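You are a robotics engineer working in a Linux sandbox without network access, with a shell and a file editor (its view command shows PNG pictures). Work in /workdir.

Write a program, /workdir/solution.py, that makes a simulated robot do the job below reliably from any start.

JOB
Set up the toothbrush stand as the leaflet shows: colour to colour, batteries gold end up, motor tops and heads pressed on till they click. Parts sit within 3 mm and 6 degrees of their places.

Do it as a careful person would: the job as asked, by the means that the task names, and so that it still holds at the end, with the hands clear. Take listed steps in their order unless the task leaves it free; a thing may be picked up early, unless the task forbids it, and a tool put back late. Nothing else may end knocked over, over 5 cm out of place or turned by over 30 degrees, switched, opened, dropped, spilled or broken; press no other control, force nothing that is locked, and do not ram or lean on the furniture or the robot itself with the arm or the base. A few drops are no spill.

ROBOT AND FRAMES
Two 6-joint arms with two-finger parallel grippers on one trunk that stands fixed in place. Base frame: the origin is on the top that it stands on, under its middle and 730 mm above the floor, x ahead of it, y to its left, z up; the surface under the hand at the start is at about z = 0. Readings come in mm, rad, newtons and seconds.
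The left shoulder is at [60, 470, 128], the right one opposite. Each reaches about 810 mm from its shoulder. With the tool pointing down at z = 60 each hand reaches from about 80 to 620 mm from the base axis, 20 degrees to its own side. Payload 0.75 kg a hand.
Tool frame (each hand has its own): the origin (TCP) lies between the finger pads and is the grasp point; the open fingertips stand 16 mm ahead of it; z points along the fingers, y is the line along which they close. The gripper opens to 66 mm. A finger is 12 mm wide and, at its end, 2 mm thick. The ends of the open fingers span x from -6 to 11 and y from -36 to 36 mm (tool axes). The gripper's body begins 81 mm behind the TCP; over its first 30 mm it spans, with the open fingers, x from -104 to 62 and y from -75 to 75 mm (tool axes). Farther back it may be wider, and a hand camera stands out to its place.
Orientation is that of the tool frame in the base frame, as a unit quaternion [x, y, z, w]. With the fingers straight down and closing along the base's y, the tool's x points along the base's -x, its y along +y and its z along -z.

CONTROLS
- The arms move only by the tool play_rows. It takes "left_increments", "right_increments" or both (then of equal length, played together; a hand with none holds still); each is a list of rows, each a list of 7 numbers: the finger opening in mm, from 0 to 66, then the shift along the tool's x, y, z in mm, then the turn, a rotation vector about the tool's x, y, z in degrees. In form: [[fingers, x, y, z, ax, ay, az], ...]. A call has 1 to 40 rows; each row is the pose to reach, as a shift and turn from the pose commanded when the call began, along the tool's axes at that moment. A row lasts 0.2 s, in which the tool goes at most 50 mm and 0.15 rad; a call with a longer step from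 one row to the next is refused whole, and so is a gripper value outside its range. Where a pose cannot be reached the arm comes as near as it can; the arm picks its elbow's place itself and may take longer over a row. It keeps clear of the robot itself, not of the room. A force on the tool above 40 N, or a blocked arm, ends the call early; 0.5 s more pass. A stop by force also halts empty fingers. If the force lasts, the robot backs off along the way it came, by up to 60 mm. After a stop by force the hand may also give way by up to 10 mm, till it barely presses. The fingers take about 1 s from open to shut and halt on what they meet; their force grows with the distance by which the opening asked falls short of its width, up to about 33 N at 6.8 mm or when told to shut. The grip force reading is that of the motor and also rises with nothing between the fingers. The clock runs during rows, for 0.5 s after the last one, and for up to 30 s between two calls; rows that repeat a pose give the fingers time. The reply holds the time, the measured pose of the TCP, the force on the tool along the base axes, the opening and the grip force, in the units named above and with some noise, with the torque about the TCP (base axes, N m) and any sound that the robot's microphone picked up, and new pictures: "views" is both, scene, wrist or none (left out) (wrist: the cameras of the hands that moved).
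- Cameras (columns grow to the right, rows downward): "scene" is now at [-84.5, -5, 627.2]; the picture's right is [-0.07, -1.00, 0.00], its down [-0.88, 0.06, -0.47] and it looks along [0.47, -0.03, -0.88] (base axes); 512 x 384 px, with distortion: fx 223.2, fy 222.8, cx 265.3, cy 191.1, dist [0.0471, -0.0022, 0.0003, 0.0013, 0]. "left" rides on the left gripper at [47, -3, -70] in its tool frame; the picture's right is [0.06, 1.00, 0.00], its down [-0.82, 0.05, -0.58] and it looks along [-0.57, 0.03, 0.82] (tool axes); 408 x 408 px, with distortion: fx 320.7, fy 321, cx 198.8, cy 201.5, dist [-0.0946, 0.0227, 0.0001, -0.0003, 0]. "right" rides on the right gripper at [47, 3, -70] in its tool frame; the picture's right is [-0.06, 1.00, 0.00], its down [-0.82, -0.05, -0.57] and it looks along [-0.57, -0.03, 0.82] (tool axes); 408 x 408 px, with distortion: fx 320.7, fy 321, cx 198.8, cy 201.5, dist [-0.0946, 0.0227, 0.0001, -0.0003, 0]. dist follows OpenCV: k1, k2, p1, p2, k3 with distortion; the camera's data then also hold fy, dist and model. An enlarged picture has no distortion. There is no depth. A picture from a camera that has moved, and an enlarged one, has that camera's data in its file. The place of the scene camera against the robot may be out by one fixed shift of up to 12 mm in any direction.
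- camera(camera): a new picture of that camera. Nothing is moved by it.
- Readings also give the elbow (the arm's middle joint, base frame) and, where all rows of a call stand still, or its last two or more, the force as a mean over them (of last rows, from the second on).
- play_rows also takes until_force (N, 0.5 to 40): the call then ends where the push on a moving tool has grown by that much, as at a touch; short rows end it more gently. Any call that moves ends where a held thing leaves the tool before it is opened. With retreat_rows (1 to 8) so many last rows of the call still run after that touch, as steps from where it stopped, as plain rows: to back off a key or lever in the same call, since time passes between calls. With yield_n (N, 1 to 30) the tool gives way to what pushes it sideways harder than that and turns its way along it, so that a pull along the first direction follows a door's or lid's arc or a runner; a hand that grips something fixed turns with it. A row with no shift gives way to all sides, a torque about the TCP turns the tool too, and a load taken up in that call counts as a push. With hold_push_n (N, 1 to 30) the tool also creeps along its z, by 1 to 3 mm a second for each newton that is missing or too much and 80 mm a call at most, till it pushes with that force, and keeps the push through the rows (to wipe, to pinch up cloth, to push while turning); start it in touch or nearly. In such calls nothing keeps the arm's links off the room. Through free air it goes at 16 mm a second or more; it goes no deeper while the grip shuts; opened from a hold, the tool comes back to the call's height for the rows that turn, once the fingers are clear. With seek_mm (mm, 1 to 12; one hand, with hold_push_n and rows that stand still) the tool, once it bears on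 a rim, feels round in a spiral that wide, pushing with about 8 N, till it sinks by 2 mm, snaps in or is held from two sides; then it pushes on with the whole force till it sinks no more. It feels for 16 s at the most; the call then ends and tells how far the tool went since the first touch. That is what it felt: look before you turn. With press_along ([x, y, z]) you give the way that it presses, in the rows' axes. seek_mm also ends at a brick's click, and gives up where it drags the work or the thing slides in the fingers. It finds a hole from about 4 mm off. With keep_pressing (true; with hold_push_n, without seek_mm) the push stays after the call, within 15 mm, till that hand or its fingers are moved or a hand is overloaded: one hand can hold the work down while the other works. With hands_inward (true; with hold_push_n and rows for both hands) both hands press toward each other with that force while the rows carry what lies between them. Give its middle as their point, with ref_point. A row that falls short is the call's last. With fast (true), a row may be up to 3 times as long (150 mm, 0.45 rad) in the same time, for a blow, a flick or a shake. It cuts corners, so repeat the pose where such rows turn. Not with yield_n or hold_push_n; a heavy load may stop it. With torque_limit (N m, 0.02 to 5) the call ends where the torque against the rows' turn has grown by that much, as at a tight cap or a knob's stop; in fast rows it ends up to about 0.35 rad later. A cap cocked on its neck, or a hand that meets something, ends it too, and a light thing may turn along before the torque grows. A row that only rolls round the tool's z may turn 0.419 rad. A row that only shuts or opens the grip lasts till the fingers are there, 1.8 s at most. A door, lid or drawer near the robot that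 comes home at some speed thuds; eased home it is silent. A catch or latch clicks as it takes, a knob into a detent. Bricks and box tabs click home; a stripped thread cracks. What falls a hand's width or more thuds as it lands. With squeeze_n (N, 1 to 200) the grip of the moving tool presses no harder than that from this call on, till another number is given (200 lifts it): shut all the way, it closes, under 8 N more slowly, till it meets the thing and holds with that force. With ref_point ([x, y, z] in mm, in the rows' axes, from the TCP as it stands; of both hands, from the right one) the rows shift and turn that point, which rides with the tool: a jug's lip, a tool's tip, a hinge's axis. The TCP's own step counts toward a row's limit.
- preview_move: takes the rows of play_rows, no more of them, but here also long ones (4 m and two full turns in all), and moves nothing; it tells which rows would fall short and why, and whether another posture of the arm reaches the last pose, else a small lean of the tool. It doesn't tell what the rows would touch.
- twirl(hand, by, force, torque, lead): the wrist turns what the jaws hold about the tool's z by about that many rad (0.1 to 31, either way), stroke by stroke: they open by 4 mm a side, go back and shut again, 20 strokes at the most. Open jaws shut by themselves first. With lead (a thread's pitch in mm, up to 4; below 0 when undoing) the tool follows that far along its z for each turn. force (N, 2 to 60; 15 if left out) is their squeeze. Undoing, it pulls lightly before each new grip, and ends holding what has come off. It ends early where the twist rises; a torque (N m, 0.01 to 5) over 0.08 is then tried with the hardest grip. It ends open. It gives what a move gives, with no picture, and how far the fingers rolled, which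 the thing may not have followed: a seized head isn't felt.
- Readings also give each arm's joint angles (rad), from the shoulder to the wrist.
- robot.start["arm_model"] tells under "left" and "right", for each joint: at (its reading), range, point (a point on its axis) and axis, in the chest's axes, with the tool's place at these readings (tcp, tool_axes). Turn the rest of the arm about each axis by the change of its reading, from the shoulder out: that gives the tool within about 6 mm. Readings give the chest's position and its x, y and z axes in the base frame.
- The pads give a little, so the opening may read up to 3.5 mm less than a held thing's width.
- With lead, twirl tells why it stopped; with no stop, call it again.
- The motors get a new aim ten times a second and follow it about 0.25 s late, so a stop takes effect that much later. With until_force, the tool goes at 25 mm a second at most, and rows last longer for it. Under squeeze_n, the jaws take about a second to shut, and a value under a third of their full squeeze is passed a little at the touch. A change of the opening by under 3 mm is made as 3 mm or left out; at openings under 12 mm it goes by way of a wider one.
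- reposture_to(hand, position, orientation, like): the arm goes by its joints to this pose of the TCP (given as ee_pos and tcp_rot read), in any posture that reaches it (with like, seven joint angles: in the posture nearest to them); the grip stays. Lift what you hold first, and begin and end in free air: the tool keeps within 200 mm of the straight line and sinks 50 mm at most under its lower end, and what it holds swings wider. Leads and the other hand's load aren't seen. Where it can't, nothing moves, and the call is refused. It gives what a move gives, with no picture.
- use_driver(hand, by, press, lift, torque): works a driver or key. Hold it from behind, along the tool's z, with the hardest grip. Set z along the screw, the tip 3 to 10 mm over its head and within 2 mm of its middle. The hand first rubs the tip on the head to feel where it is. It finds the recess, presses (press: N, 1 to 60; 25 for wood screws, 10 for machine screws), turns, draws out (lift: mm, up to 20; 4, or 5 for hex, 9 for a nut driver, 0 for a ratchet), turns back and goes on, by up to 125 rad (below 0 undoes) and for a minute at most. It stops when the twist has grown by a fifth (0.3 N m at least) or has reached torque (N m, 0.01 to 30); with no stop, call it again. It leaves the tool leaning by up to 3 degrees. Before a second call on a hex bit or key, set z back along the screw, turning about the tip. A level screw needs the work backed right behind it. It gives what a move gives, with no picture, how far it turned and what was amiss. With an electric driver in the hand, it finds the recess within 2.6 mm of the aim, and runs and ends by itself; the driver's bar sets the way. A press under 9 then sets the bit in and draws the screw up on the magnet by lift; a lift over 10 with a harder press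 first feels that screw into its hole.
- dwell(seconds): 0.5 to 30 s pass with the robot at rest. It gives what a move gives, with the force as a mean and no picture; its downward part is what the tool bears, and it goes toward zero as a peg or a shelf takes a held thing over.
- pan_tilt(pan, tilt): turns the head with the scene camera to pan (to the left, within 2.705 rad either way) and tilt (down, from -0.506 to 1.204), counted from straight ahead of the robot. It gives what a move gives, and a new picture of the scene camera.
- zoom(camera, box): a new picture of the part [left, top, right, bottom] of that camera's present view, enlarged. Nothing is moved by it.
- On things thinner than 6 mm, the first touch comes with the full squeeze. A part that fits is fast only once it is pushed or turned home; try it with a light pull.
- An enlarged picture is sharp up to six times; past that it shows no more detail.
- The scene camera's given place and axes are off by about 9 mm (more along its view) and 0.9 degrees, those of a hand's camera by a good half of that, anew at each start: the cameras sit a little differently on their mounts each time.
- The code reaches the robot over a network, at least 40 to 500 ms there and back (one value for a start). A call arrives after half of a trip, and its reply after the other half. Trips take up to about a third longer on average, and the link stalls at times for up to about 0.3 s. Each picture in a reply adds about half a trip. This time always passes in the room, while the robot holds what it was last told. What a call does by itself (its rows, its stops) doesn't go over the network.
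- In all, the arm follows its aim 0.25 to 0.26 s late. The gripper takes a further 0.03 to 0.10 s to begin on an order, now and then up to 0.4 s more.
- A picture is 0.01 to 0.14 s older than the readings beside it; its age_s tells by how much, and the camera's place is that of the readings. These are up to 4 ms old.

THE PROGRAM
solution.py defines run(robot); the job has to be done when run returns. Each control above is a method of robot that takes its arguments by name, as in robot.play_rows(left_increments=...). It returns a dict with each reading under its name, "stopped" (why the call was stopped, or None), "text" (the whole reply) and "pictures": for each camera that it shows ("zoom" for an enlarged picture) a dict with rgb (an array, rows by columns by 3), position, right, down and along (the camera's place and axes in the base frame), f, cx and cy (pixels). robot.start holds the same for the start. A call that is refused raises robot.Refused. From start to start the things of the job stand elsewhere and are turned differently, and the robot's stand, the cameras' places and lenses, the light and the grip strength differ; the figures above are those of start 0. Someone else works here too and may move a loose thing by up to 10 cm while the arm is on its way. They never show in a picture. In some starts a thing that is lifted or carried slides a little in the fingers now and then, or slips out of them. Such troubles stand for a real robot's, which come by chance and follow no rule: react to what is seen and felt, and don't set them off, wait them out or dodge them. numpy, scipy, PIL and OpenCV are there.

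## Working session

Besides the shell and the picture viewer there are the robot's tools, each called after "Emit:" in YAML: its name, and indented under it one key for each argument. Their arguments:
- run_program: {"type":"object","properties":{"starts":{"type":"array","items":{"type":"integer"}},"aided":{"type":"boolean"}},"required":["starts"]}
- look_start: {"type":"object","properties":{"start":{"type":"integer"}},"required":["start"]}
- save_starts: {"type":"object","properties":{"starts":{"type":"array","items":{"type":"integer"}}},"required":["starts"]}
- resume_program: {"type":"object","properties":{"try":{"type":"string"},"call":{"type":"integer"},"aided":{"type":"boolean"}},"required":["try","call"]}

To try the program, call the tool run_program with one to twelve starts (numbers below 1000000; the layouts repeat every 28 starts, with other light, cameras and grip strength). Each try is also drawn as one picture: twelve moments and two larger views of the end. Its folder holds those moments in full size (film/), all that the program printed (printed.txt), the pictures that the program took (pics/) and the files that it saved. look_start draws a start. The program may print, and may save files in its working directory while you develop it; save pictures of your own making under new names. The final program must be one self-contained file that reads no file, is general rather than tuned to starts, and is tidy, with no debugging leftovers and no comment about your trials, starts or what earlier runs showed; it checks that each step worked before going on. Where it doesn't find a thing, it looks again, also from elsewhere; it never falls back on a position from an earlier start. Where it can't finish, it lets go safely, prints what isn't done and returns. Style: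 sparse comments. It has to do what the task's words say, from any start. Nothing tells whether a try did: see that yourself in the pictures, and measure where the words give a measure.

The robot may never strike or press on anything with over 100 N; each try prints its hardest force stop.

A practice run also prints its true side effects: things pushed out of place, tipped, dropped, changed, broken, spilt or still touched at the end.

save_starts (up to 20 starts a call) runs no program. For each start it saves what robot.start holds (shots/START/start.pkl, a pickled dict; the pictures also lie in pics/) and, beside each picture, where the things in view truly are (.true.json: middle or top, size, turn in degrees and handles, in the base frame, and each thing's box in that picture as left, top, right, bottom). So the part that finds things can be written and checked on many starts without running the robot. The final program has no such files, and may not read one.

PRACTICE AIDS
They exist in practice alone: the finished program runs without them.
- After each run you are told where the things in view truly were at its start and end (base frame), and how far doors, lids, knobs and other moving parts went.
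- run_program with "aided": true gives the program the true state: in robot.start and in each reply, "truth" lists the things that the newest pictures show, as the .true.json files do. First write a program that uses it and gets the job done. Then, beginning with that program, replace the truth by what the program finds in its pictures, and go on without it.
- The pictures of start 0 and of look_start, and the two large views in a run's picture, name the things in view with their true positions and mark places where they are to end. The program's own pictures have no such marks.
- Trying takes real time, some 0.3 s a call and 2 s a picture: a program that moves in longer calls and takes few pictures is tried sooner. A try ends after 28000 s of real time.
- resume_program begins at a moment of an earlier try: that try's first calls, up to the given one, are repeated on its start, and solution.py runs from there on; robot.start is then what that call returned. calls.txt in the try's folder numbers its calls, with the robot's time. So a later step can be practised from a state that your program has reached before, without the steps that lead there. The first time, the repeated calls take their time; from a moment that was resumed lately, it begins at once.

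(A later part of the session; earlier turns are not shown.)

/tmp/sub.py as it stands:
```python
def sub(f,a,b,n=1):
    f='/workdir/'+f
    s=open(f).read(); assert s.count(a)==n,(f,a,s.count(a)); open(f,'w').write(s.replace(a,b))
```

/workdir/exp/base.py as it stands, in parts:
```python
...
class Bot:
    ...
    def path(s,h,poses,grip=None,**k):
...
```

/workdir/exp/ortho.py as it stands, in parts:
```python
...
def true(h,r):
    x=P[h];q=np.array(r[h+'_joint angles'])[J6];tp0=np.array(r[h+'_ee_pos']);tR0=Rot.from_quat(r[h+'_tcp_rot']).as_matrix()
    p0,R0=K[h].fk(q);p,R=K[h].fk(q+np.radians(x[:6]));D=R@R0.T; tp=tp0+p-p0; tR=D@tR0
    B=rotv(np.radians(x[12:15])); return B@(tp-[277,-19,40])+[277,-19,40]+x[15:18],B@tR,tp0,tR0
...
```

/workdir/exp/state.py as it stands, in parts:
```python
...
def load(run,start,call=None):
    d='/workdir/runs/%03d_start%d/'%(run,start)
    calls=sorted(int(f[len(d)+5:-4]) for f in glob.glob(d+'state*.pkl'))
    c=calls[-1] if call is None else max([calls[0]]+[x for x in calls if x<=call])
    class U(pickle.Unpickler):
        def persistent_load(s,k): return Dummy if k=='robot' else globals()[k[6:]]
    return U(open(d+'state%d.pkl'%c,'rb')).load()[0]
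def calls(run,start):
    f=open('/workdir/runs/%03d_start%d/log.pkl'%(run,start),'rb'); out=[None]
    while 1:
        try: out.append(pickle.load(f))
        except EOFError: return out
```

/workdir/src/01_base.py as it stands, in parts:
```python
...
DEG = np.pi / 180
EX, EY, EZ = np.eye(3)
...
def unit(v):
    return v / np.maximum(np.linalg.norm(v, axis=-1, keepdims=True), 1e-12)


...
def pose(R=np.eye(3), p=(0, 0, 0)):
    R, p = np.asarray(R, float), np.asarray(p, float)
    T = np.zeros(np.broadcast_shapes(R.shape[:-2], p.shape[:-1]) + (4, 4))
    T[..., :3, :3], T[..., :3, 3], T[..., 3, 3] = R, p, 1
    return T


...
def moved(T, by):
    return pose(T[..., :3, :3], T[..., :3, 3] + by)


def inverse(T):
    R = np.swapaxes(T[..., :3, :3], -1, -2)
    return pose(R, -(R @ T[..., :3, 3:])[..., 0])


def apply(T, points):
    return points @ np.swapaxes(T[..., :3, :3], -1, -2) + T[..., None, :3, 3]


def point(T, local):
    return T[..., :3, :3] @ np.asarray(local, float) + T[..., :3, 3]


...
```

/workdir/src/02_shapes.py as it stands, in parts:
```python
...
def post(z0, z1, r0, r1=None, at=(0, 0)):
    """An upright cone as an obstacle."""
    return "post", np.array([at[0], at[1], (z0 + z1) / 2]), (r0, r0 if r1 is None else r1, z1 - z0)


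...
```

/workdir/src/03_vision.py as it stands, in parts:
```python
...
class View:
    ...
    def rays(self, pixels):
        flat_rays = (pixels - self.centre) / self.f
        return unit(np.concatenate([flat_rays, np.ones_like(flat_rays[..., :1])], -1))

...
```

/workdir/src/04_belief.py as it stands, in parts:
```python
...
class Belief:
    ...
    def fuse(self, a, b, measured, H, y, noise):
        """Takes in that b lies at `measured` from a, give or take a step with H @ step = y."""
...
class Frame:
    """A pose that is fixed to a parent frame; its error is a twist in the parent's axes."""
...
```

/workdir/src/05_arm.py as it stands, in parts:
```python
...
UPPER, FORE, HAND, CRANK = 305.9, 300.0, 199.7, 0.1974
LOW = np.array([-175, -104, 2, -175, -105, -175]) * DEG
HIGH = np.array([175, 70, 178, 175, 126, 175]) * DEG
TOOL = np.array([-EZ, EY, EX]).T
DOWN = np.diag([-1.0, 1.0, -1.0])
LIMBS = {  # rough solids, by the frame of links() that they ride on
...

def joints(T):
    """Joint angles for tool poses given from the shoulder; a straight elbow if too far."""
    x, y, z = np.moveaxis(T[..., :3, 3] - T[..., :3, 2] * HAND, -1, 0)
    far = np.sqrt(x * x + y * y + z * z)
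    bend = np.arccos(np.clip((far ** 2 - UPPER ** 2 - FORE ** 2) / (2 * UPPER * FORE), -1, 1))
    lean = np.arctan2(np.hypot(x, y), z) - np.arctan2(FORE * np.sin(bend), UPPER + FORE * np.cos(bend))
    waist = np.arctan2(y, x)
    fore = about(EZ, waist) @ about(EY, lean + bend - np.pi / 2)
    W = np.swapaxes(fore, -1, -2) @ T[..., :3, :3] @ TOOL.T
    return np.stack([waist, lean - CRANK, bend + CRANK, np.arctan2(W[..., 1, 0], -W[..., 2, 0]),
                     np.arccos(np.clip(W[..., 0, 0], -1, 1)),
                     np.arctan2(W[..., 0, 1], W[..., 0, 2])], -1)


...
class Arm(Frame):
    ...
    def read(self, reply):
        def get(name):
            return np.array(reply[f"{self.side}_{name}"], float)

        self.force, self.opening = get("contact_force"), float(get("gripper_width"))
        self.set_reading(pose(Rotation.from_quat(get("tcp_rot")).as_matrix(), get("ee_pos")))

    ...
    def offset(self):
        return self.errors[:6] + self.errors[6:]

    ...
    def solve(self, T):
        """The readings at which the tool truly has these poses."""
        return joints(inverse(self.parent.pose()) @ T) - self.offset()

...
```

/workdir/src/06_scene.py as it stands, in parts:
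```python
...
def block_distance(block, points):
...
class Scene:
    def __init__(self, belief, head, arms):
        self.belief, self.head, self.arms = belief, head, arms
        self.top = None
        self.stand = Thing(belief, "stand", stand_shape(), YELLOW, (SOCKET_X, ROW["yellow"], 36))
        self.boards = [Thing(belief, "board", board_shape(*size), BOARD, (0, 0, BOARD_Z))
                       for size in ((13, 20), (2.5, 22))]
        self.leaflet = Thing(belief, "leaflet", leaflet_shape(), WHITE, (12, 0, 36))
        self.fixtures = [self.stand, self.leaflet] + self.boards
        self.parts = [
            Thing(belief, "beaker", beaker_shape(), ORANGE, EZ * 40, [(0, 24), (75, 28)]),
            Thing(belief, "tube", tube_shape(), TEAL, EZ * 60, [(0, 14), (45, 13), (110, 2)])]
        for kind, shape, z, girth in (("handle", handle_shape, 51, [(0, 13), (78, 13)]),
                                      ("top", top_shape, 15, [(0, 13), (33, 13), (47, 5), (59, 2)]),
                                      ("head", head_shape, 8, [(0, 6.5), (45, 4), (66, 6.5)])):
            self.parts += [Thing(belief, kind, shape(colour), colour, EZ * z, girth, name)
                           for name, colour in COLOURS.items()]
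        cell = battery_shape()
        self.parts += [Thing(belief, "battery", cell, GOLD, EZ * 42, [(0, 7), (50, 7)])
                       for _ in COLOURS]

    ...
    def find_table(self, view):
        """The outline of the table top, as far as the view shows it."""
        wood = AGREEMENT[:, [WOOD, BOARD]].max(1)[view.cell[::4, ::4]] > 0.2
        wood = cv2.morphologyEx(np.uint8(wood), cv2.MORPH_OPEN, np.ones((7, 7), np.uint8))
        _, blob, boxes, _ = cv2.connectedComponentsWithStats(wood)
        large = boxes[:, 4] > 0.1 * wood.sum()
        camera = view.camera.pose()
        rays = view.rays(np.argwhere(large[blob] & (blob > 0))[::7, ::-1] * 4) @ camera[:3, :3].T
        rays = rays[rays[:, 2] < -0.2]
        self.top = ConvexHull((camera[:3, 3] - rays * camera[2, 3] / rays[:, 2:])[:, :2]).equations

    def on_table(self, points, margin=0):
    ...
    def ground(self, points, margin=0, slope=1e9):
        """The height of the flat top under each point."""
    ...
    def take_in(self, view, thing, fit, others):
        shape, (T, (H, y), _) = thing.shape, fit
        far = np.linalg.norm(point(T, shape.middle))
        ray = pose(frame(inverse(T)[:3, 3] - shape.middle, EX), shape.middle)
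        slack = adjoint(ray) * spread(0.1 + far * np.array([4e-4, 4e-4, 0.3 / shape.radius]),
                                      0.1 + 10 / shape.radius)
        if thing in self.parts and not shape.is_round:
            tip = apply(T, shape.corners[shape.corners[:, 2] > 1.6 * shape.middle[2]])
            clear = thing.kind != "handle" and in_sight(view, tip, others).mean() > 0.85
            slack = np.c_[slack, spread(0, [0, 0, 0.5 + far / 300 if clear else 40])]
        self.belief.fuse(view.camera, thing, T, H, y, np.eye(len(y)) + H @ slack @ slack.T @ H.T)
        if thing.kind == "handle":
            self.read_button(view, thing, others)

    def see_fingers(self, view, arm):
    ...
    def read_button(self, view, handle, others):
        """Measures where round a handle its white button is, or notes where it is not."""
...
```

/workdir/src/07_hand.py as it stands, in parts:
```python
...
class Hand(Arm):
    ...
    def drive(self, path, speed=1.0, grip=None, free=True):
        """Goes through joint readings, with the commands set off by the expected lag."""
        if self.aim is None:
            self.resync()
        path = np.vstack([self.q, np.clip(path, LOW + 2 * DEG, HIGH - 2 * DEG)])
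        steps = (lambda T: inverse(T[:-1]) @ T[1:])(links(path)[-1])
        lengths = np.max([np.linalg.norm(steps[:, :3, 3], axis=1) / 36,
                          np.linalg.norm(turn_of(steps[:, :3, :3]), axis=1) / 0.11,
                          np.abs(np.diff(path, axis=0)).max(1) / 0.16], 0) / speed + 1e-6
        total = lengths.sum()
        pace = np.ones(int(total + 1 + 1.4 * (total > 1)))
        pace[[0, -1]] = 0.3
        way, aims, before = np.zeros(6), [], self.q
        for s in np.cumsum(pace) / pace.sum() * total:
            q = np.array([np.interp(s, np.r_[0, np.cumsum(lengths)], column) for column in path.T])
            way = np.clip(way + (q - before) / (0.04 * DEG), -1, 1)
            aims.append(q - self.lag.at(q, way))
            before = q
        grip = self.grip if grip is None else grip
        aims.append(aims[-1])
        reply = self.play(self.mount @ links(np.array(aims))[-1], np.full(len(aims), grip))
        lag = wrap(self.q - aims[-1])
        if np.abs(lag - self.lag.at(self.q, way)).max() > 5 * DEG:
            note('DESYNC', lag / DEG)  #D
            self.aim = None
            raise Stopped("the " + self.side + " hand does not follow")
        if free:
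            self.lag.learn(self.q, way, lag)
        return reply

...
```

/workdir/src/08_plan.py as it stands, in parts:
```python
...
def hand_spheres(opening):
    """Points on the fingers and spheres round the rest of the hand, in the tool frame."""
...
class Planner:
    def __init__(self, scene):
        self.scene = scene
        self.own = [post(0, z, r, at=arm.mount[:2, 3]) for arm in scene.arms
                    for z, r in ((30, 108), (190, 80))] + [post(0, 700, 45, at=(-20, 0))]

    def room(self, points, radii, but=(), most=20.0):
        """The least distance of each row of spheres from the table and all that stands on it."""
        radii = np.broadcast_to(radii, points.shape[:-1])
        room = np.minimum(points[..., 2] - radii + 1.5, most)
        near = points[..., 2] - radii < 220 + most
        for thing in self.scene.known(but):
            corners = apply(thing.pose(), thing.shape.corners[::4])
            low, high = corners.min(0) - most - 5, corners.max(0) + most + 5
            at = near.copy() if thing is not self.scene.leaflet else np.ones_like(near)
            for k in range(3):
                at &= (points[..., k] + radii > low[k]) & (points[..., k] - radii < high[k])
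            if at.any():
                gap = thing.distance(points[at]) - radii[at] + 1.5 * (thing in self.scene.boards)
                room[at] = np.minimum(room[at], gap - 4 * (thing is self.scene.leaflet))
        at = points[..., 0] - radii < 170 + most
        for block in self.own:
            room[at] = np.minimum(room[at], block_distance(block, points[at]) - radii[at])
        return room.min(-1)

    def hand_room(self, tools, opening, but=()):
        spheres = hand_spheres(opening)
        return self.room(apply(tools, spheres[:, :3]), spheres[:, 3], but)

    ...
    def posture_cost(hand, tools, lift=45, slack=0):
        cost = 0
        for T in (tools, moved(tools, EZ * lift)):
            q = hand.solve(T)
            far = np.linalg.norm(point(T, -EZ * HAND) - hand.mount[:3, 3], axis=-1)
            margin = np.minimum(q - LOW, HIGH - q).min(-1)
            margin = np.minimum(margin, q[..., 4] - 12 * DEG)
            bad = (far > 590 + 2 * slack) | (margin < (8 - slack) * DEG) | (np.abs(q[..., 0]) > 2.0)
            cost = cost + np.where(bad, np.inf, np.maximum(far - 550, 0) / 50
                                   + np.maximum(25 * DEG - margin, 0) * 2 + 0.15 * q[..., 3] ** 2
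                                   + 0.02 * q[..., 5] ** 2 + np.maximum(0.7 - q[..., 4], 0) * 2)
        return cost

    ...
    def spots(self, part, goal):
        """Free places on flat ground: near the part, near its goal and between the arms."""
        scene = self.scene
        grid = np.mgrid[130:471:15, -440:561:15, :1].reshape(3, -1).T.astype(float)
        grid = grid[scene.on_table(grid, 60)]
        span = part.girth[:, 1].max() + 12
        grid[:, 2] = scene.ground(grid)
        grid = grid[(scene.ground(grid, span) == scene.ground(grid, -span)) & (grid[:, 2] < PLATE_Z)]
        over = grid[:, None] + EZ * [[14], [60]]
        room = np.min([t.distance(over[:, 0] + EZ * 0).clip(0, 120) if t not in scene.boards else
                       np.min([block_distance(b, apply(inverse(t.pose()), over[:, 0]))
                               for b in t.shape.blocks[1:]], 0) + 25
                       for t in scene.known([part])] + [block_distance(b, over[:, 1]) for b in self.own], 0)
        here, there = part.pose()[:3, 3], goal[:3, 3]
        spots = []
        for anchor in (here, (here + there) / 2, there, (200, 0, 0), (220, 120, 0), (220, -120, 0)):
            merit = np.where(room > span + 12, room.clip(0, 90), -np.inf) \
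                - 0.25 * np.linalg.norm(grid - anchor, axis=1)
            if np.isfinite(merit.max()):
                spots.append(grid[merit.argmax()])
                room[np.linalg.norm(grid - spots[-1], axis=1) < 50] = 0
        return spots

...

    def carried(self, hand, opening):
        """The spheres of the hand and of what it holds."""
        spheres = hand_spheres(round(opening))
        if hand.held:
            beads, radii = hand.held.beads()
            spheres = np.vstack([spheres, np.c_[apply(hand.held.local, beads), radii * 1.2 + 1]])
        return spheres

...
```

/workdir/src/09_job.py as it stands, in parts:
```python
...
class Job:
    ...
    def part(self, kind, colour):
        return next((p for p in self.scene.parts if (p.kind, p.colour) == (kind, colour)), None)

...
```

```bash
cd /workdir && cat src/04_belief.py && cat exp/debug.py exp/state.py exp/e8.py exp/e9.py b.sh s.sh
```

```text
# The filter. Frames hang on each other, and each adds its errors to one covariance.

class Belief:
    def __init__(self):
        self.P = np.zeros((0, 0))
        self.frames = []

    def add(self, node, sigma):
        n = len(self.P)
        self.frames.append(node)
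        self.P = np.pad(self.P, (0, len(sigma)))
        self.P[n:, n:] = np.diag(np.square(sigma))
        return slice(n, len(self.P))

    def slopes(self, a, b):
        """How the pose of b as seen from a changes with the errors, in b's axes."""
        return adjoint(inverse(b.pose())) @ (b.jacobian() - a.jacobian())

    def doubt(self, a, b):
        G = self.slopes(a, b)
        return G @ self.P @ G.T

    def fuse(self, a, b, measured, H, y, noise):
        """Takes in that b lies at `measured` from a, give or take a step with H @ step = y."""
        total = np.zeros(len(self.P))
        for _ in range(3):
            now = inverse(a.pose()) @ b.pose()
            C = H @ adjoint(inverse(measured) @ now) @ self.slopes(a, b)
            gain = np.linalg.solve(C @ self.P @ C.T + noise, C @ self.P).T
            new = gain @ (y - H @ difference(measured, now) + C @ total)
            for node in self.frames:
                node.correct((new - total)[node.slot])
            total = new
        self.P -= gain @ (C @ self.P)
        self.P = (self.P + self.P.T) / 2


class Frame:
    """A pose that is fixed to a parent frame; its error is a twist in the parent's axes."""

    def __init__(self, belief, parent=None, local=np.eye(4), sigma=np.zeros(6)):
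        self.belief, self.parent, self.local = belief, parent, local
        self.slot = belief.add(self, np.zeros(6))
        self.loosen(sigma)

    def pose(self):
        return self.parent.pose() @ self.local if self.parent else self.local

    def jacobian(self):
        J = self.parent.jacobian() if self.parent else np.zeros((6, len(self.belief.P)))
        J[:, self.slot] += adjoint(self.parent.pose()) if self.parent else np.eye(6)
        return J

    def correct(self, step):
        if step.any():
            mean_turn = turn(np.outer([0.1127, 0.5, 0.8873], step[3:])).T @ [5, 8, 5] / 18
            self.local = pose(turn(step[3:]), step[:3] @ mean_turn) @ self.local

    def put(self, parent, local, sigma=np.zeros(6)):
        """Starts afresh at a pose in the parent."""
        self.parent, self.local = parent, local
        self.belief.P[self.slot] = self.belief.P[:, self.slot] = 0
        self.loosen(sigma)

    def loosen(self, sigma, about=np.eye(4)):
        """Adds doubt, given as shifts and turns of the local frame `about`."""
        A = adjoint(self.local @ about) * sigma
        self.belief.P[self.slot, self.slot] += A @ A.T

    def hang_on(self, parent):
        """Changes the parent and keeps the pose and what is known of it."""
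        G, local, P = self.jacobian(), self.pose(), self.belief.P
        if parent:
            G = adjoint(inverse(parent.pose())) @ (G - parent.jacobian())
            local = inverse(parent.pose()) @ local
        self.parent, self.local = parent, local
        P[self.slot] = G @ P
        P[:, self.slot] = P @ G.T
import pickle, time, traceback, os, sys, io
DEBUG=0
np.set_printoptions(precision=1,suppress=True,linewidth=250)
_N=[0]; _CALLS=[0]; _T0=time.time()
def note(*a):
    with open('dbg.txt','a') as f: print('%d'%_CALLS[0],*a,file=f)
def canvas(view,k=1):
    im=np.clip(view.rgb**2-8+.5,0,255).astype(np.uint8)
    return cv2.resize(im,None,fx=k,fy=k,interpolation=cv2.INTER_CUBIC) if k!=1 else im
def snap(scene,view,tag='',res={}):
    im=canvas(view)
    for th in scene.known():
        T=inverse(view.camera.pose())@th.pose()
        if not view.shows(view.project(apply(T,th.shape.skin[0][::10]))).any(): continue
        pts=model_edges(view,th.shape,T,scene.solids(view,th))[0]
        u=(view.project(apply(T,pts))+.5).astype(int); im[u[:,1],u[:,0]]={True:(255,0,255),False:(255,0,0),None:(0,255,255)}[res.get(th)]
    _N[0]+=1; cv2.putText(im,'%d %s'%(_N[0],tag),(3,14),0,.5,(255,255,0)); cv2.imwrite('v%03d.jpg'%_N[0],im[...,::-1],[1,92]); return _N[0]
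def dump_look(scene,view,hand,thing):
    C=inverse(view.camera.pose()); things=scene.fixtures+scene.parts
    d=dict(rgb=cv2.imencode('.png',canvas(view))[1],f=view.f,centre=view.centre,target=things.index(thing),camera=view.camera.pose(),
      things=[(t.state,t.faced,C@t.pose(),scene.belief.doubt(view.camera,t)) for t in things],fingers=[(a.opening,C@a.pose()) for a in scene.arms if view.camera in(a.camera,scene.head)])
    pickle.dump(d,open('l%03d.pkl'%(_N[0]+1),'wb'))
    return view.camera.pose(),C@thing.pose()
def report_look(scene,view,hand,thing,seen,before):
    d=difference(before[1],inverse(view.camera.pose())@thing.pose()); d[:3]+=np.cross(d[3:],thing.shape.middle)
    gone=[k.name for k,r in seen.items() if r is False]
    note('  v%d'%snap(scene,view,thing.name,seen),seen.get(thing),'d',d/spread(1,1),'cam %.1f'%np.linalg.norm(difference(before[0],view.camera.pose())[:3]),'n%d'%sum(r is True for r in seen.values()),*(['GONE']+gone if gone else []))
class Recorder:
    """Logs every call (without pictures)."""
    def __init__(s,robot): s._r=robot; s.start=robot.start; s.Refused=robot.Refused; s._f=open('log.pkl','wb')
    def __getattr__(s,name):
        def call(**k):
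            _CALLS[0]+=1
            try: r=getattr(s._r,name)(**k)
            except s.Refused as e:
                note('REFUSED',name,e); raise
            pickle.dump((name,k,{a:b for a,b in r.items() if a!='pictures'}),s._f); s._f.flush()
            if r.get('stopped'): note('STOPPED',r['stopped'])
            for key in r:
                if 'sound' in key or 'heard' in key: note('SOUND',key,r[key])
            return r
        return call
class _P(pickle.Pickler):
    def persistent_id(s,o):
        if isinstance(o,Recorder): return 'robot'
        if isinstance(o,type) and globals().get(o.__name__) is o and o.__module__==Job.__module__: return 'class '+o.__name__
def checkpoint(job,part,name=None):
    note('=====',part.name,'%.0fs'%(time.time()-_T0))
    with open(name or 'state%d.pkl'%_CALLS[0],'wb') as f: _P(f).dump((job,job.hands[0].robot.start,_N[0]))
def restore(robot,path,calls):
    robot=Recorder(robot)
    class U(pickle.Unpickler):
        def persistent_load(s,k): return robot if k=='robot' else globals()[k[6:]]
    job,robot.start,_N[0]=U(open(path,'rb')).load(); _CALLS[0]=calls
    return job
def summary(job):
    S=job.scene.stand.pose()
    for t in job.scene.known(): note('end',t.name,t.state,point(t.pose(),t.shape.middle),'tilt %.1f yaw %.1f'%(tilt_of(t.pose())/DEG,yaw_of(t.pose())/DEG-90))
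def guarded(f):
    try: f()
    except Exception: note(' | '.join(l.strip() for l in traceback.format_exc().split('\n')[-14:] if '^^' not in l)); print('EXC')
    note('time %.0f'%(time.time()-_T0))
exec(open('/workdir/exp/replay.py').read())
exec(open('/workdir/exp/debug.py').read().split('class Recorder')[1].join(['class Recorder','']).split('def guarded')[0])
_CALLS=[0];_N=[0]
class Dummy:
    start=None; Refused=Exception
def load(run,start,call=None):
    d='/workdir/runs/%03d_start%d/'%(run,start)
    calls=sorted(int(f[len(d)+5:-4]) for f in glob.glob(d+'state*.pkl'))
    c=calls[-1] if call is None else max([calls[0]]+[x for x in calls if x<=call])
    class U(pickle.Unpickler):
        def persistent_load(s,k): return Dummy if k=='robot' else globals()[k[6:]]
    return U(open(d+'state%d.pkl'%c,'rb')).load()[0]
def calls(run,start):
    f=open('/workdir/runs/%03d_start%d/log.pkl'%(run,start),'rb'); out=[None]
    while 1:
        try: out.append(pickle.load(f))
        except EOFError: return out
def run(robot):
    def f():
        job=Job(Recorder(robot)); job.prepare(); job.work(); job.finish(); checkpoint(job,job.scene.stand); summary(job)
    guarded(f)
def run(robot):
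    def f():
        job=restore(robot,'/workdir/runs/016_start0/state514.pkl',514)
        for p in job.scene.parts:
            if p.kind=='head': p.shape=head_shape(p.key)
            if p.state=='set': job.settle_in(p)
        job.work(); job.park(); checkpoint(job,job.scene.stand); summary(job)
    guarded(f)
#!/bin/bash
# b.sh RUN start... : troubles in brief
r=$(printf %03d $1); shift
for s in "$@"; do echo "== $s"; grep -E 'TROUB|TWISTED|LOST|ASIDE|GLANCE|STOP|SOUND heard [^s]|DESYNC|seek|searched|^[0-9]* time|missing .+[a-z]|Error' runs/${r}_start$s/dbg.txt | sed 's/  */ /g; s/TROUBLE/!/' | cut -c1-90 | awk '{k=$0; sub(/^[0-9]+ /,"",k); gsub(/[0-9.]+/,"",k); if(k==p){n++} else if(k==pp){n++} else {if(n)printf "(+%d) ",n; n=0; printf "%s | ",$0}; pp=p; p=k} END{print ""}'; done
#!/bin/bash
# s.sh RUN START FROM TO [width]
awk -v a=$3 -v b=$4 '$1>=a && $1<=b' runs/$(printf %03d $1)_start$2/dbg.txt | grep -v ' button ' | sed 's/  */ /g; s/\[ /[/g; s/-0\. /0 /g; s/0\. /0 /g' | cut -c1-${5:-130}
```

```bash
cd /workdir && cat > /tmp/f.py <<'E'
exec(open('/workdir/exp/state.py').read())
rows=[]
for run,starts in((19,range(1,5)),(20,range(5,13))):
  for s in starts:
    for n,c in enumerate(calls(run,s)):
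        if c and c[0]=='play_rows':
            side='left' if 'left_increments' in c[1] else 'right'
            r=c[2]; q=r[side+'_joint angles']
            rows.append((s,n,q[3],np.linalg.norm(r[side+'_contact_force']),bool(r['stopped'])))
rows=np.array(rows); np.set_printoptions(precision=2,suppress=True)
print(rows[:,2].min(),rows[:,2].max())
for a in np.arange(0,2.8,.1):
    m=(rows[:,2]>=a)&(rows[:,2]<a+.1)
    if m.any() and (a<1.1 or a>2.1): print('%.1f n%d med %.1f p90 %.1f max %.1f stops %d'%(a,m.sum(),np.median(rows[m,3]),np.percentile(rows[m,3],90),rows[m,3].max(),rows[m,4].sum()))
j=load(20,7); h=j.hands[0]; print(h.q, calls(20,7)[5][2]['left_joint angles'])
E
python3 /tmp/f.py; ./b.sh 20 5 6 7 8 9 10 11 12 | cut -c1-700
```

```text
0.229 2.876
0.2 n2 med 6.5 p90 8.4 max 8.9 stops 0
0.3 n37 med 14.6 p90 19.6 max 20.6 stops 37
0.4 n3 med 17.1 p90 21.1 max 22.1 stops 2
0.5 n2 med 16.7 p90 21.0 max 22.1 stops 0
0.6 n17 med 15.6 p90 21.5 max 22.2 stops 1
0.7 n33 med 16.4 p90 22.5 max 23.9 stops 0
0.8 n86 med 12.1 p90 20.3 max 21.8 stops 0
0.9 n173 med 11.2 p90 18.3 max 21.0 stops 0
1.0 n224 med 8.3 p90 16.2 max 19.5 stops 0
2.2 n188 med 4.7 p90 8.0 max 16.0 stops 0
2.3 n139 med 4.6 p90 7.2 max 11.0 stops 0
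2.4 n102 med 4.7 p90 8.4 max 17.3 stops 1
2.5 n65 med 4.6 p90 6.7 max 7.8 stops 0
2.6 n42 med 4.7 p90 6.2 max 7.9 stops 0
2.7 n15 med 5.0 p90 7.6 max 8.1 stops 0
[-0.04 -0.56  1.93  0.02  1.69 -0.11] [-0.002, -0.552, 0.0, 1.932, 0.003, 1.756, -0.005]
== 5
547 ! no free way for the right hand | 561 ! no free way for the left hand | (+2) 603 time 799 | 
== 6
60 searched True 16 | 275 STOPPED stopped in row 6 (left hand): the held thing left the tool; the commanded pose | 275 ! stopped in row 6 (left hand): the held thing left the tool; the commanded pose is no | 313 searched True 98 | 526 TWISTED tube 0.6635768281889868 | 671 TWISTED red handle -1.0070192697513483 | 671 ! no free way for the left hand | 685 time 921 | 
== 7
137 STOPPED stopped in row 18 (left hand): the force on the tool passed its limit at 40 N  | 137 ! stopped in row 18 (left hand): the force on the tool passed its limit at 40 N (the r | 139 STOPPED stopped in row 5 (left hand): the force on the tool passed its limit at 40 N ( | 139 ! stopped in row 5 (left hand): the force on the tool passed its limit at 40 N (the re | (+2) 142 STOPPED stopped (left hand): the force on the tool passed its limit at 40 N (the readi | 143 STOPPED stopped in row 7 (left hand): the force on the tool passed its limit at 40 N ( | 143 ! stopped in row 7 (left hand): the force on the tool passed its limit at 40 N (the re | (+22) 166 STOPPED stopped (left hand): the f
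== 8
36 searched True 10 | 45 searched False 12 | 45 ! the tube has gone | 67 searched True 17 | 69 searched False 19 | (+1) 135 ! no free way for the left hand | 437 GLANCE green head 138 | 437 ! the green head has been moved | 493 ! out of reach | 496 ! no free way for the right hand | (+1) 616 ! the tube cannot be made out | 639 ! missed the tube | 655 ! the tube has gone | 705 TWISTED tube 1.6821073142865952 | 741 searched False 219 | (+1) 837 ! no free way for the left hand | 872 TWISTED blue handle 5.382705880386612 | (+2) 901 TWISTED blue handle 0.7579247305083371 | 902 time 1114 | 
== 9
60 searched True 18 | 170 searched False 56 | 348 GLANCE red top 118 | 348 ! the red top has been moved | 362 LOST red top | 402 ! no free way for the right hand | (+8) 536 TWISTED tube 0.009981919868575561 | 671 TWISTED green handle -1.128938383701575 | 686 TWISTED blue handle -0.8345313710347327 | 687 time 939 | 
== 10
52 ASIDE green handle | 150 ! the yellow handle is not home | 166 searched False 50 | (+2) 229 ! out of reach | (+1) 754 ! the yellow head does not go in | 783 ! no free way for the left hand | (+5) 1003 time 1326 | 
== 11
102 ! the tube does not go in | 112 searched True 36 | 151 GLANCE battery 46 | 151 ! the battery has been moved | 165 LOST battery | 169 searched True 49 | 193 ! no free way for the left hand | 278 GLANCE battery 85 | 278 ! the battery has been moved | 292 LOST battery | 357 ! no grasp for the battery | (+19) 704 searched False 156 | (+1) 783 ! the tube has gone | 858 TWISTED red handle -1.0032016539513031 | 862 GLANCE battery 206 | 862 ! the battery has been moved | 886 searched False 211 | 992 TWISTED yellow handle -1.2654733806204115 | 993 time 1162 | 
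== 12
393 TWISTED yellow handle 1.2390412277725722 | 521 time 693 | 
```

```bash
cd /workdir && cat > /tmp/f.py <<'E'
exec(open('/workdir/exp/state.py').read())
np.set_printoptions(precision=2,suppress=True,linewidth=200)
for s in (8,10):
    cs=calls(20,s); j=load(20,s,0)
    for n,c in enumerate(cs):
        if c and 'out of reach' in c[2]['text']:
            side='left' if 'left_increments' in c[1] else 'right'
            r=c[2]; print(s,n,side,r[side+'_joint angles'],r[side+'_ee_pos'],r[side+'_elbow'],r['text'][:420].replace('\n',' '))
            T=pose(Rotation.from_quat(r[side+'_tcp_rot']).as_matrix(),r[side+'_ee_pos']); print(T[:3,:3].T, point(T,-EZ*HAND))
            sp=hand_spheres(30); P=apply(T,sp[:,:3])
            print([ (block_distance(b,P)-sp[:,3]).min().round() for b in j.planner.own])
E
python3 /tmp/f.py; for r in "5 547" "5 561" "6 671" "8 135" "8 496" "9 402" "10 783" "11 193"; do set -- $r; grep -m1 -B3 -E "^$2 TROUBLE no free" runs/020_start$1/dbg.txt | grep -v button | sed 's/  */ /g' | cut -c1-110; echo; done
```

```text
8 493 right [1.651, 0.866, 0.0, 0.951, -1.094, 0.707, 1.22] [119.5, 227.8, 109.5] [39.0, -204.1, 277.0] t: 750.8 left_ee_pos: [250.7, 462.0, 268.5] left_tcp_rot: [-0.028, 0.999, -0.032, 0.009] left_contact_force: [-0.2, -0.1, -0.3] left_moment: [0.01, -0.02, -0.02] left_gripper_width: 66.0 left_grasp_force: 0.1 left_joint angles: [-0.024, -0.559, 0.0, 1.948, 0.065, 1.735, 0.042] left_elbow: [-48.1, 467.1, 414.0] right_ee_pos: [119.5, 227.8, 109.5] right_tcp_rot: [-0.441, 0.736, 0.198, 0.474] right_contact_force: [1.8, 
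[[-0.16 -0.46 -0.87]
 [-0.84  0.53 -0.13]
 [ 0.52  0.71 -0.47]] [ 15.04  86.12 203.81]
[np.float64(139.0), np.float64(148.0), np.float64(440.0), np.float64(436.0), np.float64(6.0)]
10 229 left [-0.654, -0.087, 0.0, 2.583, 0.681, 1.168, -2.587] [246.6, 467.5, 43.9] [85.9, 490.0, 432.0] t: 436.3 left_ee_pos: [246.6, 467.5, 43.9] left_tcp_rot: [0.632, 0.687, -0.231, 0.275] left_contact_force: [0.4, 2.2, 4.3] left_moment: [-0.05, 0.14, 0.03] left_gripper_width: 36.2 left_grasp_force: 0.1 left_joint angles: [-0.654, -0.087, 0.0, 2.583, 0.681, 1.168, -2.587] left_elbow: [85.9, 490.0, 432.0] left hand out of reach, approached as far as the arm can: row 4 (row 4: the arm would meet the robot's body; short
[[-0.05  0.74 -0.67]
 [ 1.    0.09  0.03]
 [ 0.09 -0.66 -0.74]] [229.46 600.25 192.1 ]
[np.float64(47.0), np.float64(29.0), np.float64(832.0), np.float64(859.0), np.float64(472.0)]
10 249 left [-0.688, -0.072, 0.0, 2.569, 0.658, 1.19, 0.543] [244.4, 475.1, 44.2] [89.0, 494.0, 432.0] t: 465.7 left_ee_pos: [244.4, 475.1, 44.2] left_tcp_rot: [0.687, -0.63, 0.274, 0.235] left_contact_force: [0.6, 2.4, 3.6] left_moment: [-0.05, 0.17, -0.03] left_gripper_width: 36.0 left_grasp_force: 0.1 left_joint angles: [-0.688, -0.072, 0.0, 2.569, 0.658, 1.19, 0.543] left_elbow: [89.0, 494.0, 432.0] left hand out of reach, approached as far as the arm can: row 2 (row 2: the arm would meet the robot's body; short b
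[[ 0.06 -0.74  0.67]
 [-1.   -0.09 -0.02]
 [ 0.08 -0.67 -0.74]] [228.34 608.64 191.81]
[np.float64(48.0), np.float64(31.0), np.float64(834.0), np.float64(862.0), np.float64(475.0)]
547 ===== green handle 750s
547 plan green handle cost 1.9 right tilt 50 at 56 room 8.2
547 route 25 -2.0268182084051602 [ 221.7 -134.1 225.4] [232.5 -48.5 122.1]
547 TROUBLE no free way for the right hand

561 ===== green handle 762s
561 plan green handle cost 1.9 left tilt 50 at 56 room 8.2
561 route 25 -2.1059212567370196 [247.5 470.3 269.1] [232.6 -48. 121.3]
561 TROUBLE no free way for the left hand

671 ===== blue handle 906s
671 plan blue handle cost 1.8 left tilt 50 at 56 room 8.1
671 route 25 -8.95308010098303 [202.3 162.9 107.3] [216.5 -9.1 117.8]
671 TROUBLE no free way for the left hand

135 v40 True d [ 0.9 0. 0.2 -0.7 -0.6 0. ] cam 0.0 n1
135 goes to 3 [130. 145. 0.] left 5.3
135 route 25 -20.02396837219304 [449.1 309.2 71.5] [120. 142. 78.7]
135 TROUBLE no free way for the left hand

493 TROUBLE out of reach
496 v152 True d [-0.1 0.2 -0.2 -0.3 0. 0. ] cam 0.0 n1
496 route 25 -11.448594026609817 [137.1 219.6 145. ] [ 319.5 -159.1 64.3]
496 TROUBLE no free way for the right hand

402 v132 True d [-4.2 -1.6 1.7 -5.1 12.8 -0. ] cam 0.0 n1
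402 goes to 5 [160. 175. 0.] left 5.6
402 route 25 -55.19762290729123 [ 45.5 -90.8 59.5] [162. 170. 88.7]
402 TROUBLE no free way for the right hand

783 ===== green handle 1061s
783 plan green handle cost 1.8 left tilt 50 at 56 room 8.3
783 route 25 -3.003174982029009 [248.5 472.7 268.3] [215.6 -41.7 116.7]
783 TROUBLE no free way for the left hand

193 v58 True d [-1.6 -1.4 -0.5 0.5 -2.2 0.1] cam 1.2 n7 GONE tube
193 ===== green handle 257s
193 route 25 -5.409432624113421 [123.1 123.4 90.6] [197. 139.1 132.1]
193 TROUBLE no free way for the left hand
```

```bash
cd /workdir && cp -r src src_bak5 && cat > /tmp/p.py <<'E'
exec(open('exp/sub.py').read())
A='src/05_arm.py'
sub(A,'''HIGH = np.array([175, 70, 178, 175, 126, 175]) * DEG
''','''HIGH = np.array([175, 70, 178, 175, 126, 175]) * DEG
STRETCHED = 0.62  # with a straighter elbow than this, the force readings are of no use
''')
sub(A,'''def joints(T):
    """Joint angles for tool poses given from the shoulder; a straight elbow if too far."""''','''def joints(T, least_elbow=CRANK):
    """Joint angles for tool poses given from the shoulder, or as near to them as it reaches."""''')
sub(A,'''    lean = np.arctan2(np.hypot(x, y), z)''','''    bend = np.maximum(bend, least_elbow - CRANK)
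    lean = np.arctan2(np.hypot(x, y), z)''')
sub(A,'''        return joints(inverse(self.parent.pose()) @ T) - self.offset()''','''        return joints(inverse(self.parent.pose()) @ T, STRETCHED + self.offset()[2]) - self.offset()''')
H='src/07_hand.py'
sub(H,'''        total = lengths.sum()
''','''        lengths *= np.interp(path[1:, 2], [STRETCHED, 1.0], [2.2, 1])
        total = lengths.sum()
''')
P='src/08_plan.py'
sub(P,'''            far = np.linalg.norm(point(T, -EZ * HAND) - hand.mount[:3, 3], axis=-1)
            margin = np.minimum(q - LOW, HIGH - q).min(-1)
            margin = np.minimum(margin, q[..., 4] - 12 * DEG)
            bad = (far > 590 + 2 * slack) | (margin < (8 - slack) * DEG) | (np.abs(q[..., 0]) > 2.0)
            cost = cost + np.where(bad, np.inf, np.maximum(far - 550, 0) / 50
                                   + np.maximum(25 * DEG - margin, 0) * 2 + 0.15 * q[..., 3] ** 2
                                   + 0.02 * q[..., 5] ** 2 + np.maximum(0.7 - q[..., 4], 0) * 2)
''','''            waist, _, elbow, roll, pitch, spin = np.moveaxis(q, -1, 0)
            x, y, _ = np.moveaxis(point(T, -EZ * HAND), -1, 0)
            margin = np.minimum(np.minimum(q - LOW, HIGH - q).min(-1), pitch - 12 * DEG)
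            bad = (elbow < STRETCHED + (4 - slack) / 100) | (margin < (8 - slack) * DEG) | (abs(waist) > 2)
            strain = np.array([2 * (1.06 - elbow), 2 * (25 * DEG - margin), 2 * (0.7 - pitch),
                               (100 - x) / 40, (abs(y) - 560) / 25]).clip(0).sum(0)
            cost = cost + np.where(bad, np.inf, strain + 0.15 * roll ** 2 + 0.02 * spin ** 2)
''')
sub(P,'''                    for z, r in ((30, 108), (190, 80))] + [post(0, 700, 45, at=(-20, 0))]
''','''                    for z, r in ((30, 108), (190, 80))] + [post(0, 700, 45, at=(-20, 0))]
        self.shunned = []
''')
sub(P,'''        near = points[..., 2] - radii < 220 + most
''','''        room = np.minimum(room, self.scene.far_edge - points[..., 0] - radii)
        near = points[..., 2] - radii < 220 + most
''')
sub(P,'''        grid = np.mgrid[130:471:15, -440:561:15, :1].reshape(3, -1).T.astype(float)''','''        grid = np.mgrid[145:471:15, -440:561:15, :1].reshape(3, -1).T.astype(float)''')
sub(P,'''        here, there = part.pose()[:3, 3], goal[:3, 3]
''','''        for spot in self.shunned[-3:]:
            room[np.linalg.norm(grid - spot, axis=1) < 70] = 0
        here, there = part.pose()[:3, 3], goal[:3, 3]
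''')
sub(P,'''    def carried(self, hand, opening):''','''    def clearing(self, hand, T, opening, other):
        """The nearest pose on the way out from T where the hand may rise and change its opening."""
        ways = unit(np.array([-T[:3, 2], EZ - T[:3, 2], EZ]))
        openings = np.unique(np.linspace(opening, other, 4).round())

        def headroom(tools):
            above = moved(tools[..., None, :, :], EZ * np.arange(0, 130, 16)[:, None])
            return np.min([self.hand_room(above, width).min(-1) for width in openings], 0)

        if headroom(T) > 4:
            return T
        far = np.arange(0, 150, 10)
        tools = moved(T, ways[:, None] * far[:, None])
        passing = np.minimum.accumulate(self.hand_room(tools, round(opening)), 1)
        merit = headroom(tools).clip(-6, 6) + 4 * passing.clip(None, 2) - far / 50 \\
            - 30 * (far > 0) * np.isinf(self.posture_cost(hand, tools, 0, 3))
        return tools[np.unravel_index(merit.argmax(), merit.shape)]

    def carried(self, hand, opening):''')
S='src/06_scene.py'
sub(S,'''        self.top = None
''','''        self.base, self.top, self.far_edge = Frame(belief), None, np.inf
''')
sub(S,'''        self.top = ConvexHull((camera[:3, 3] - rays * camera[2, 3] / rays[:, 2:])[:, :2]).equations
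''','''        hull = ConvexHull((camera[:3, 3] - rays * camera[2, 3] / rays[:, 2:])[:, :2])
        self.top, self.far_edge = hull.equations, max(hull.max_bound[0] - 25, 620)
''')
sub(S,'''        if thing.kind == "handle":
            self.read_button(view, thing, others)
''','''        if thing in self.parts and thing.state == "loose" and thing.parent is None:
            self.keep_above_ground(thing)
        if thing.kind == "handle":
            self.read_button(view, thing, others)

    def keep_above_ground(self, part):
        """Takes in that the part does not reach into the top that it rests on."""
        for _ in range(2):
            T = part.pose()
            points = apply(T, part.shape.corners)
            gaps = points[:, 2] - self.ground(points, -5, 1)
            if gaps.min() > -0.7:
                return
            H = np.r_[T[2, :3], np.cross(part.shape.corners[gaps.argmin()], T[2, :3])][None]
            self.belief.fuse(self.base, part, T, H, -gaps.min(keepdims=True), np.eye(1) * 0.7 ** 2)
''')
E
python3 /tmp/p.py; cat exp/replay.py | head -40; cat exp/lib.py; cat build.py
```

```text
exec(open('/workdir/exp/lib.py').read())
from PIL import Image
DEBUG=0
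def note(*a):
    if DEBUG: print(*a)
def picture(f):
    p=json.load(open(f[:-4]+'.json')); p['rgb']=np.array(Image.open(f).convert('RGB')); return p
START=pickle.load(open('/workdir/shots/0/start.pkl','rb'))
def new_scene(camera):
    B=Belief(); return Scene(B,Frame(B,None,camera,spread(8,.8)),[])
def survey_of(run):
    fs=sorted(glob.glob(run+'/pics/*.png')); k=[i for i,f in enumerate(fs) if f.endswith('scene.png')][1]
    wide=picture(fs[k]); zs=[]
    for f in fs[k+1:]:
        if 'zoom' not in f: break
        p=picture(f)
        if np.abs(np.subtract(p['position'],wide['position'])).max()>1 or len(zs)==12: break
        zs.append(p)
    M=np.zeros((1080,1952,3),np.float32); c=np.array([976,540.])
    for p in zs:
        s=1100/p['f']
        L=cv2.warpAffine(np.float32(p['rgb'])+1,np.array([[s,0,c[0]-s*p['cx']],[0,s,c[1]-s*p['cy']]]),(1952,1080),flags=cv2.INTER_LINEAR,borderValue=(np.nan,)*3)
        new=~np.isnan(L[...,0]); sh=new&(M[...,0]>0); M[new]=L[new]*(M[sh].mean(0)/L[sh].mean(0) if sh.sum()>200 else 1)
    sc=new_scene(seen_from(wide)); return sc,View(sc.head,np.uint8(M.clip(0,255)),1100,c)
def look_of(f):
    d=pickle.load(open(f,'rb')); sc=new_scene(d['camera']); sc.head.put(None,d['camera']); sc.top=np.array([[0,0,-1.]])
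    for t,(state,faced,T,P) in zip(sc.fixtures+sc.parts,d['things']):
        t.state=state; t.put(None,d['camera']@T); A=adjoint(t.local); sc.belief.P[t.slot,t.slot]=A@P@A.T
        if state=='set': t.parent=Frame(sc.belief); t.parent.state='loose'
        if t.kind=='handle' and faced: t.shape=handle_shape(t.key,True)
    old=sc.solids; sc.solids=lambda v,but: old(v,but)+[(fingers_shape(round(o,1)),T) for o,T in d['fingers']]
    return sc,View(sc.head,cv2.imdecode(d['rgb'],1),d['f'],d['centre']),(sc.fixtures+sc.parts)[d['target']]
def overlay(sc,v,k=1,only=None):
    im=canvas(v,k)
    for th in only or sc.known(): draw(im,v,th.shape,inverse(v.camera.pose())@th.pose(),sc.solids(v,th),k=k)
    return im
def closeup(f,size=400,mm=22,at=None,thing=None,track=True,edges=True):
    sc,v,t=look_of(f); t=t if thing is None else [x for x in sc.known() if x.name==thing][0]
    r=sc.track(v,t) if track else None
    T=inverse(v.camera.pose())@t.pose(); p=point(T,t.shape.middle if at is None else at); u=v.project(p); k=size/2/(mm*v.f/p[2])
import glob,time,pickle,json,sys
for _f in sorted(glob.glob('/workdir/src/[0-9]*.py')): exec(compile(open(_f).read(),_f,'exec'))
exec(open('/workdir/exp/plot.py').read())
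exec(open('/workdir/exp/draw.py').read())
np.set_printoptions(precision=2,suppress=True,linewidth=170)
"""python3 build.py final | python3 build.py debug [exp ...]; lines ending in #D are dev only"""
import glob,sys,re
parts=[open(f).read().strip('\n') for f in sorted(glob.glob('src/[0-9]*.py'))]
if sys.argv[1:]==['final']:
    parts=['\n'.join(l for l in p.split('\n') if not l.endswith('#D')) for p in parts]
else:
    for extra in sys.argv[1:]: parts.append(open('exp/%s.py'%extra).read().strip('\n'))
open('solution.py','w').write('\n\n\n'.join(parts)+'\n')
```

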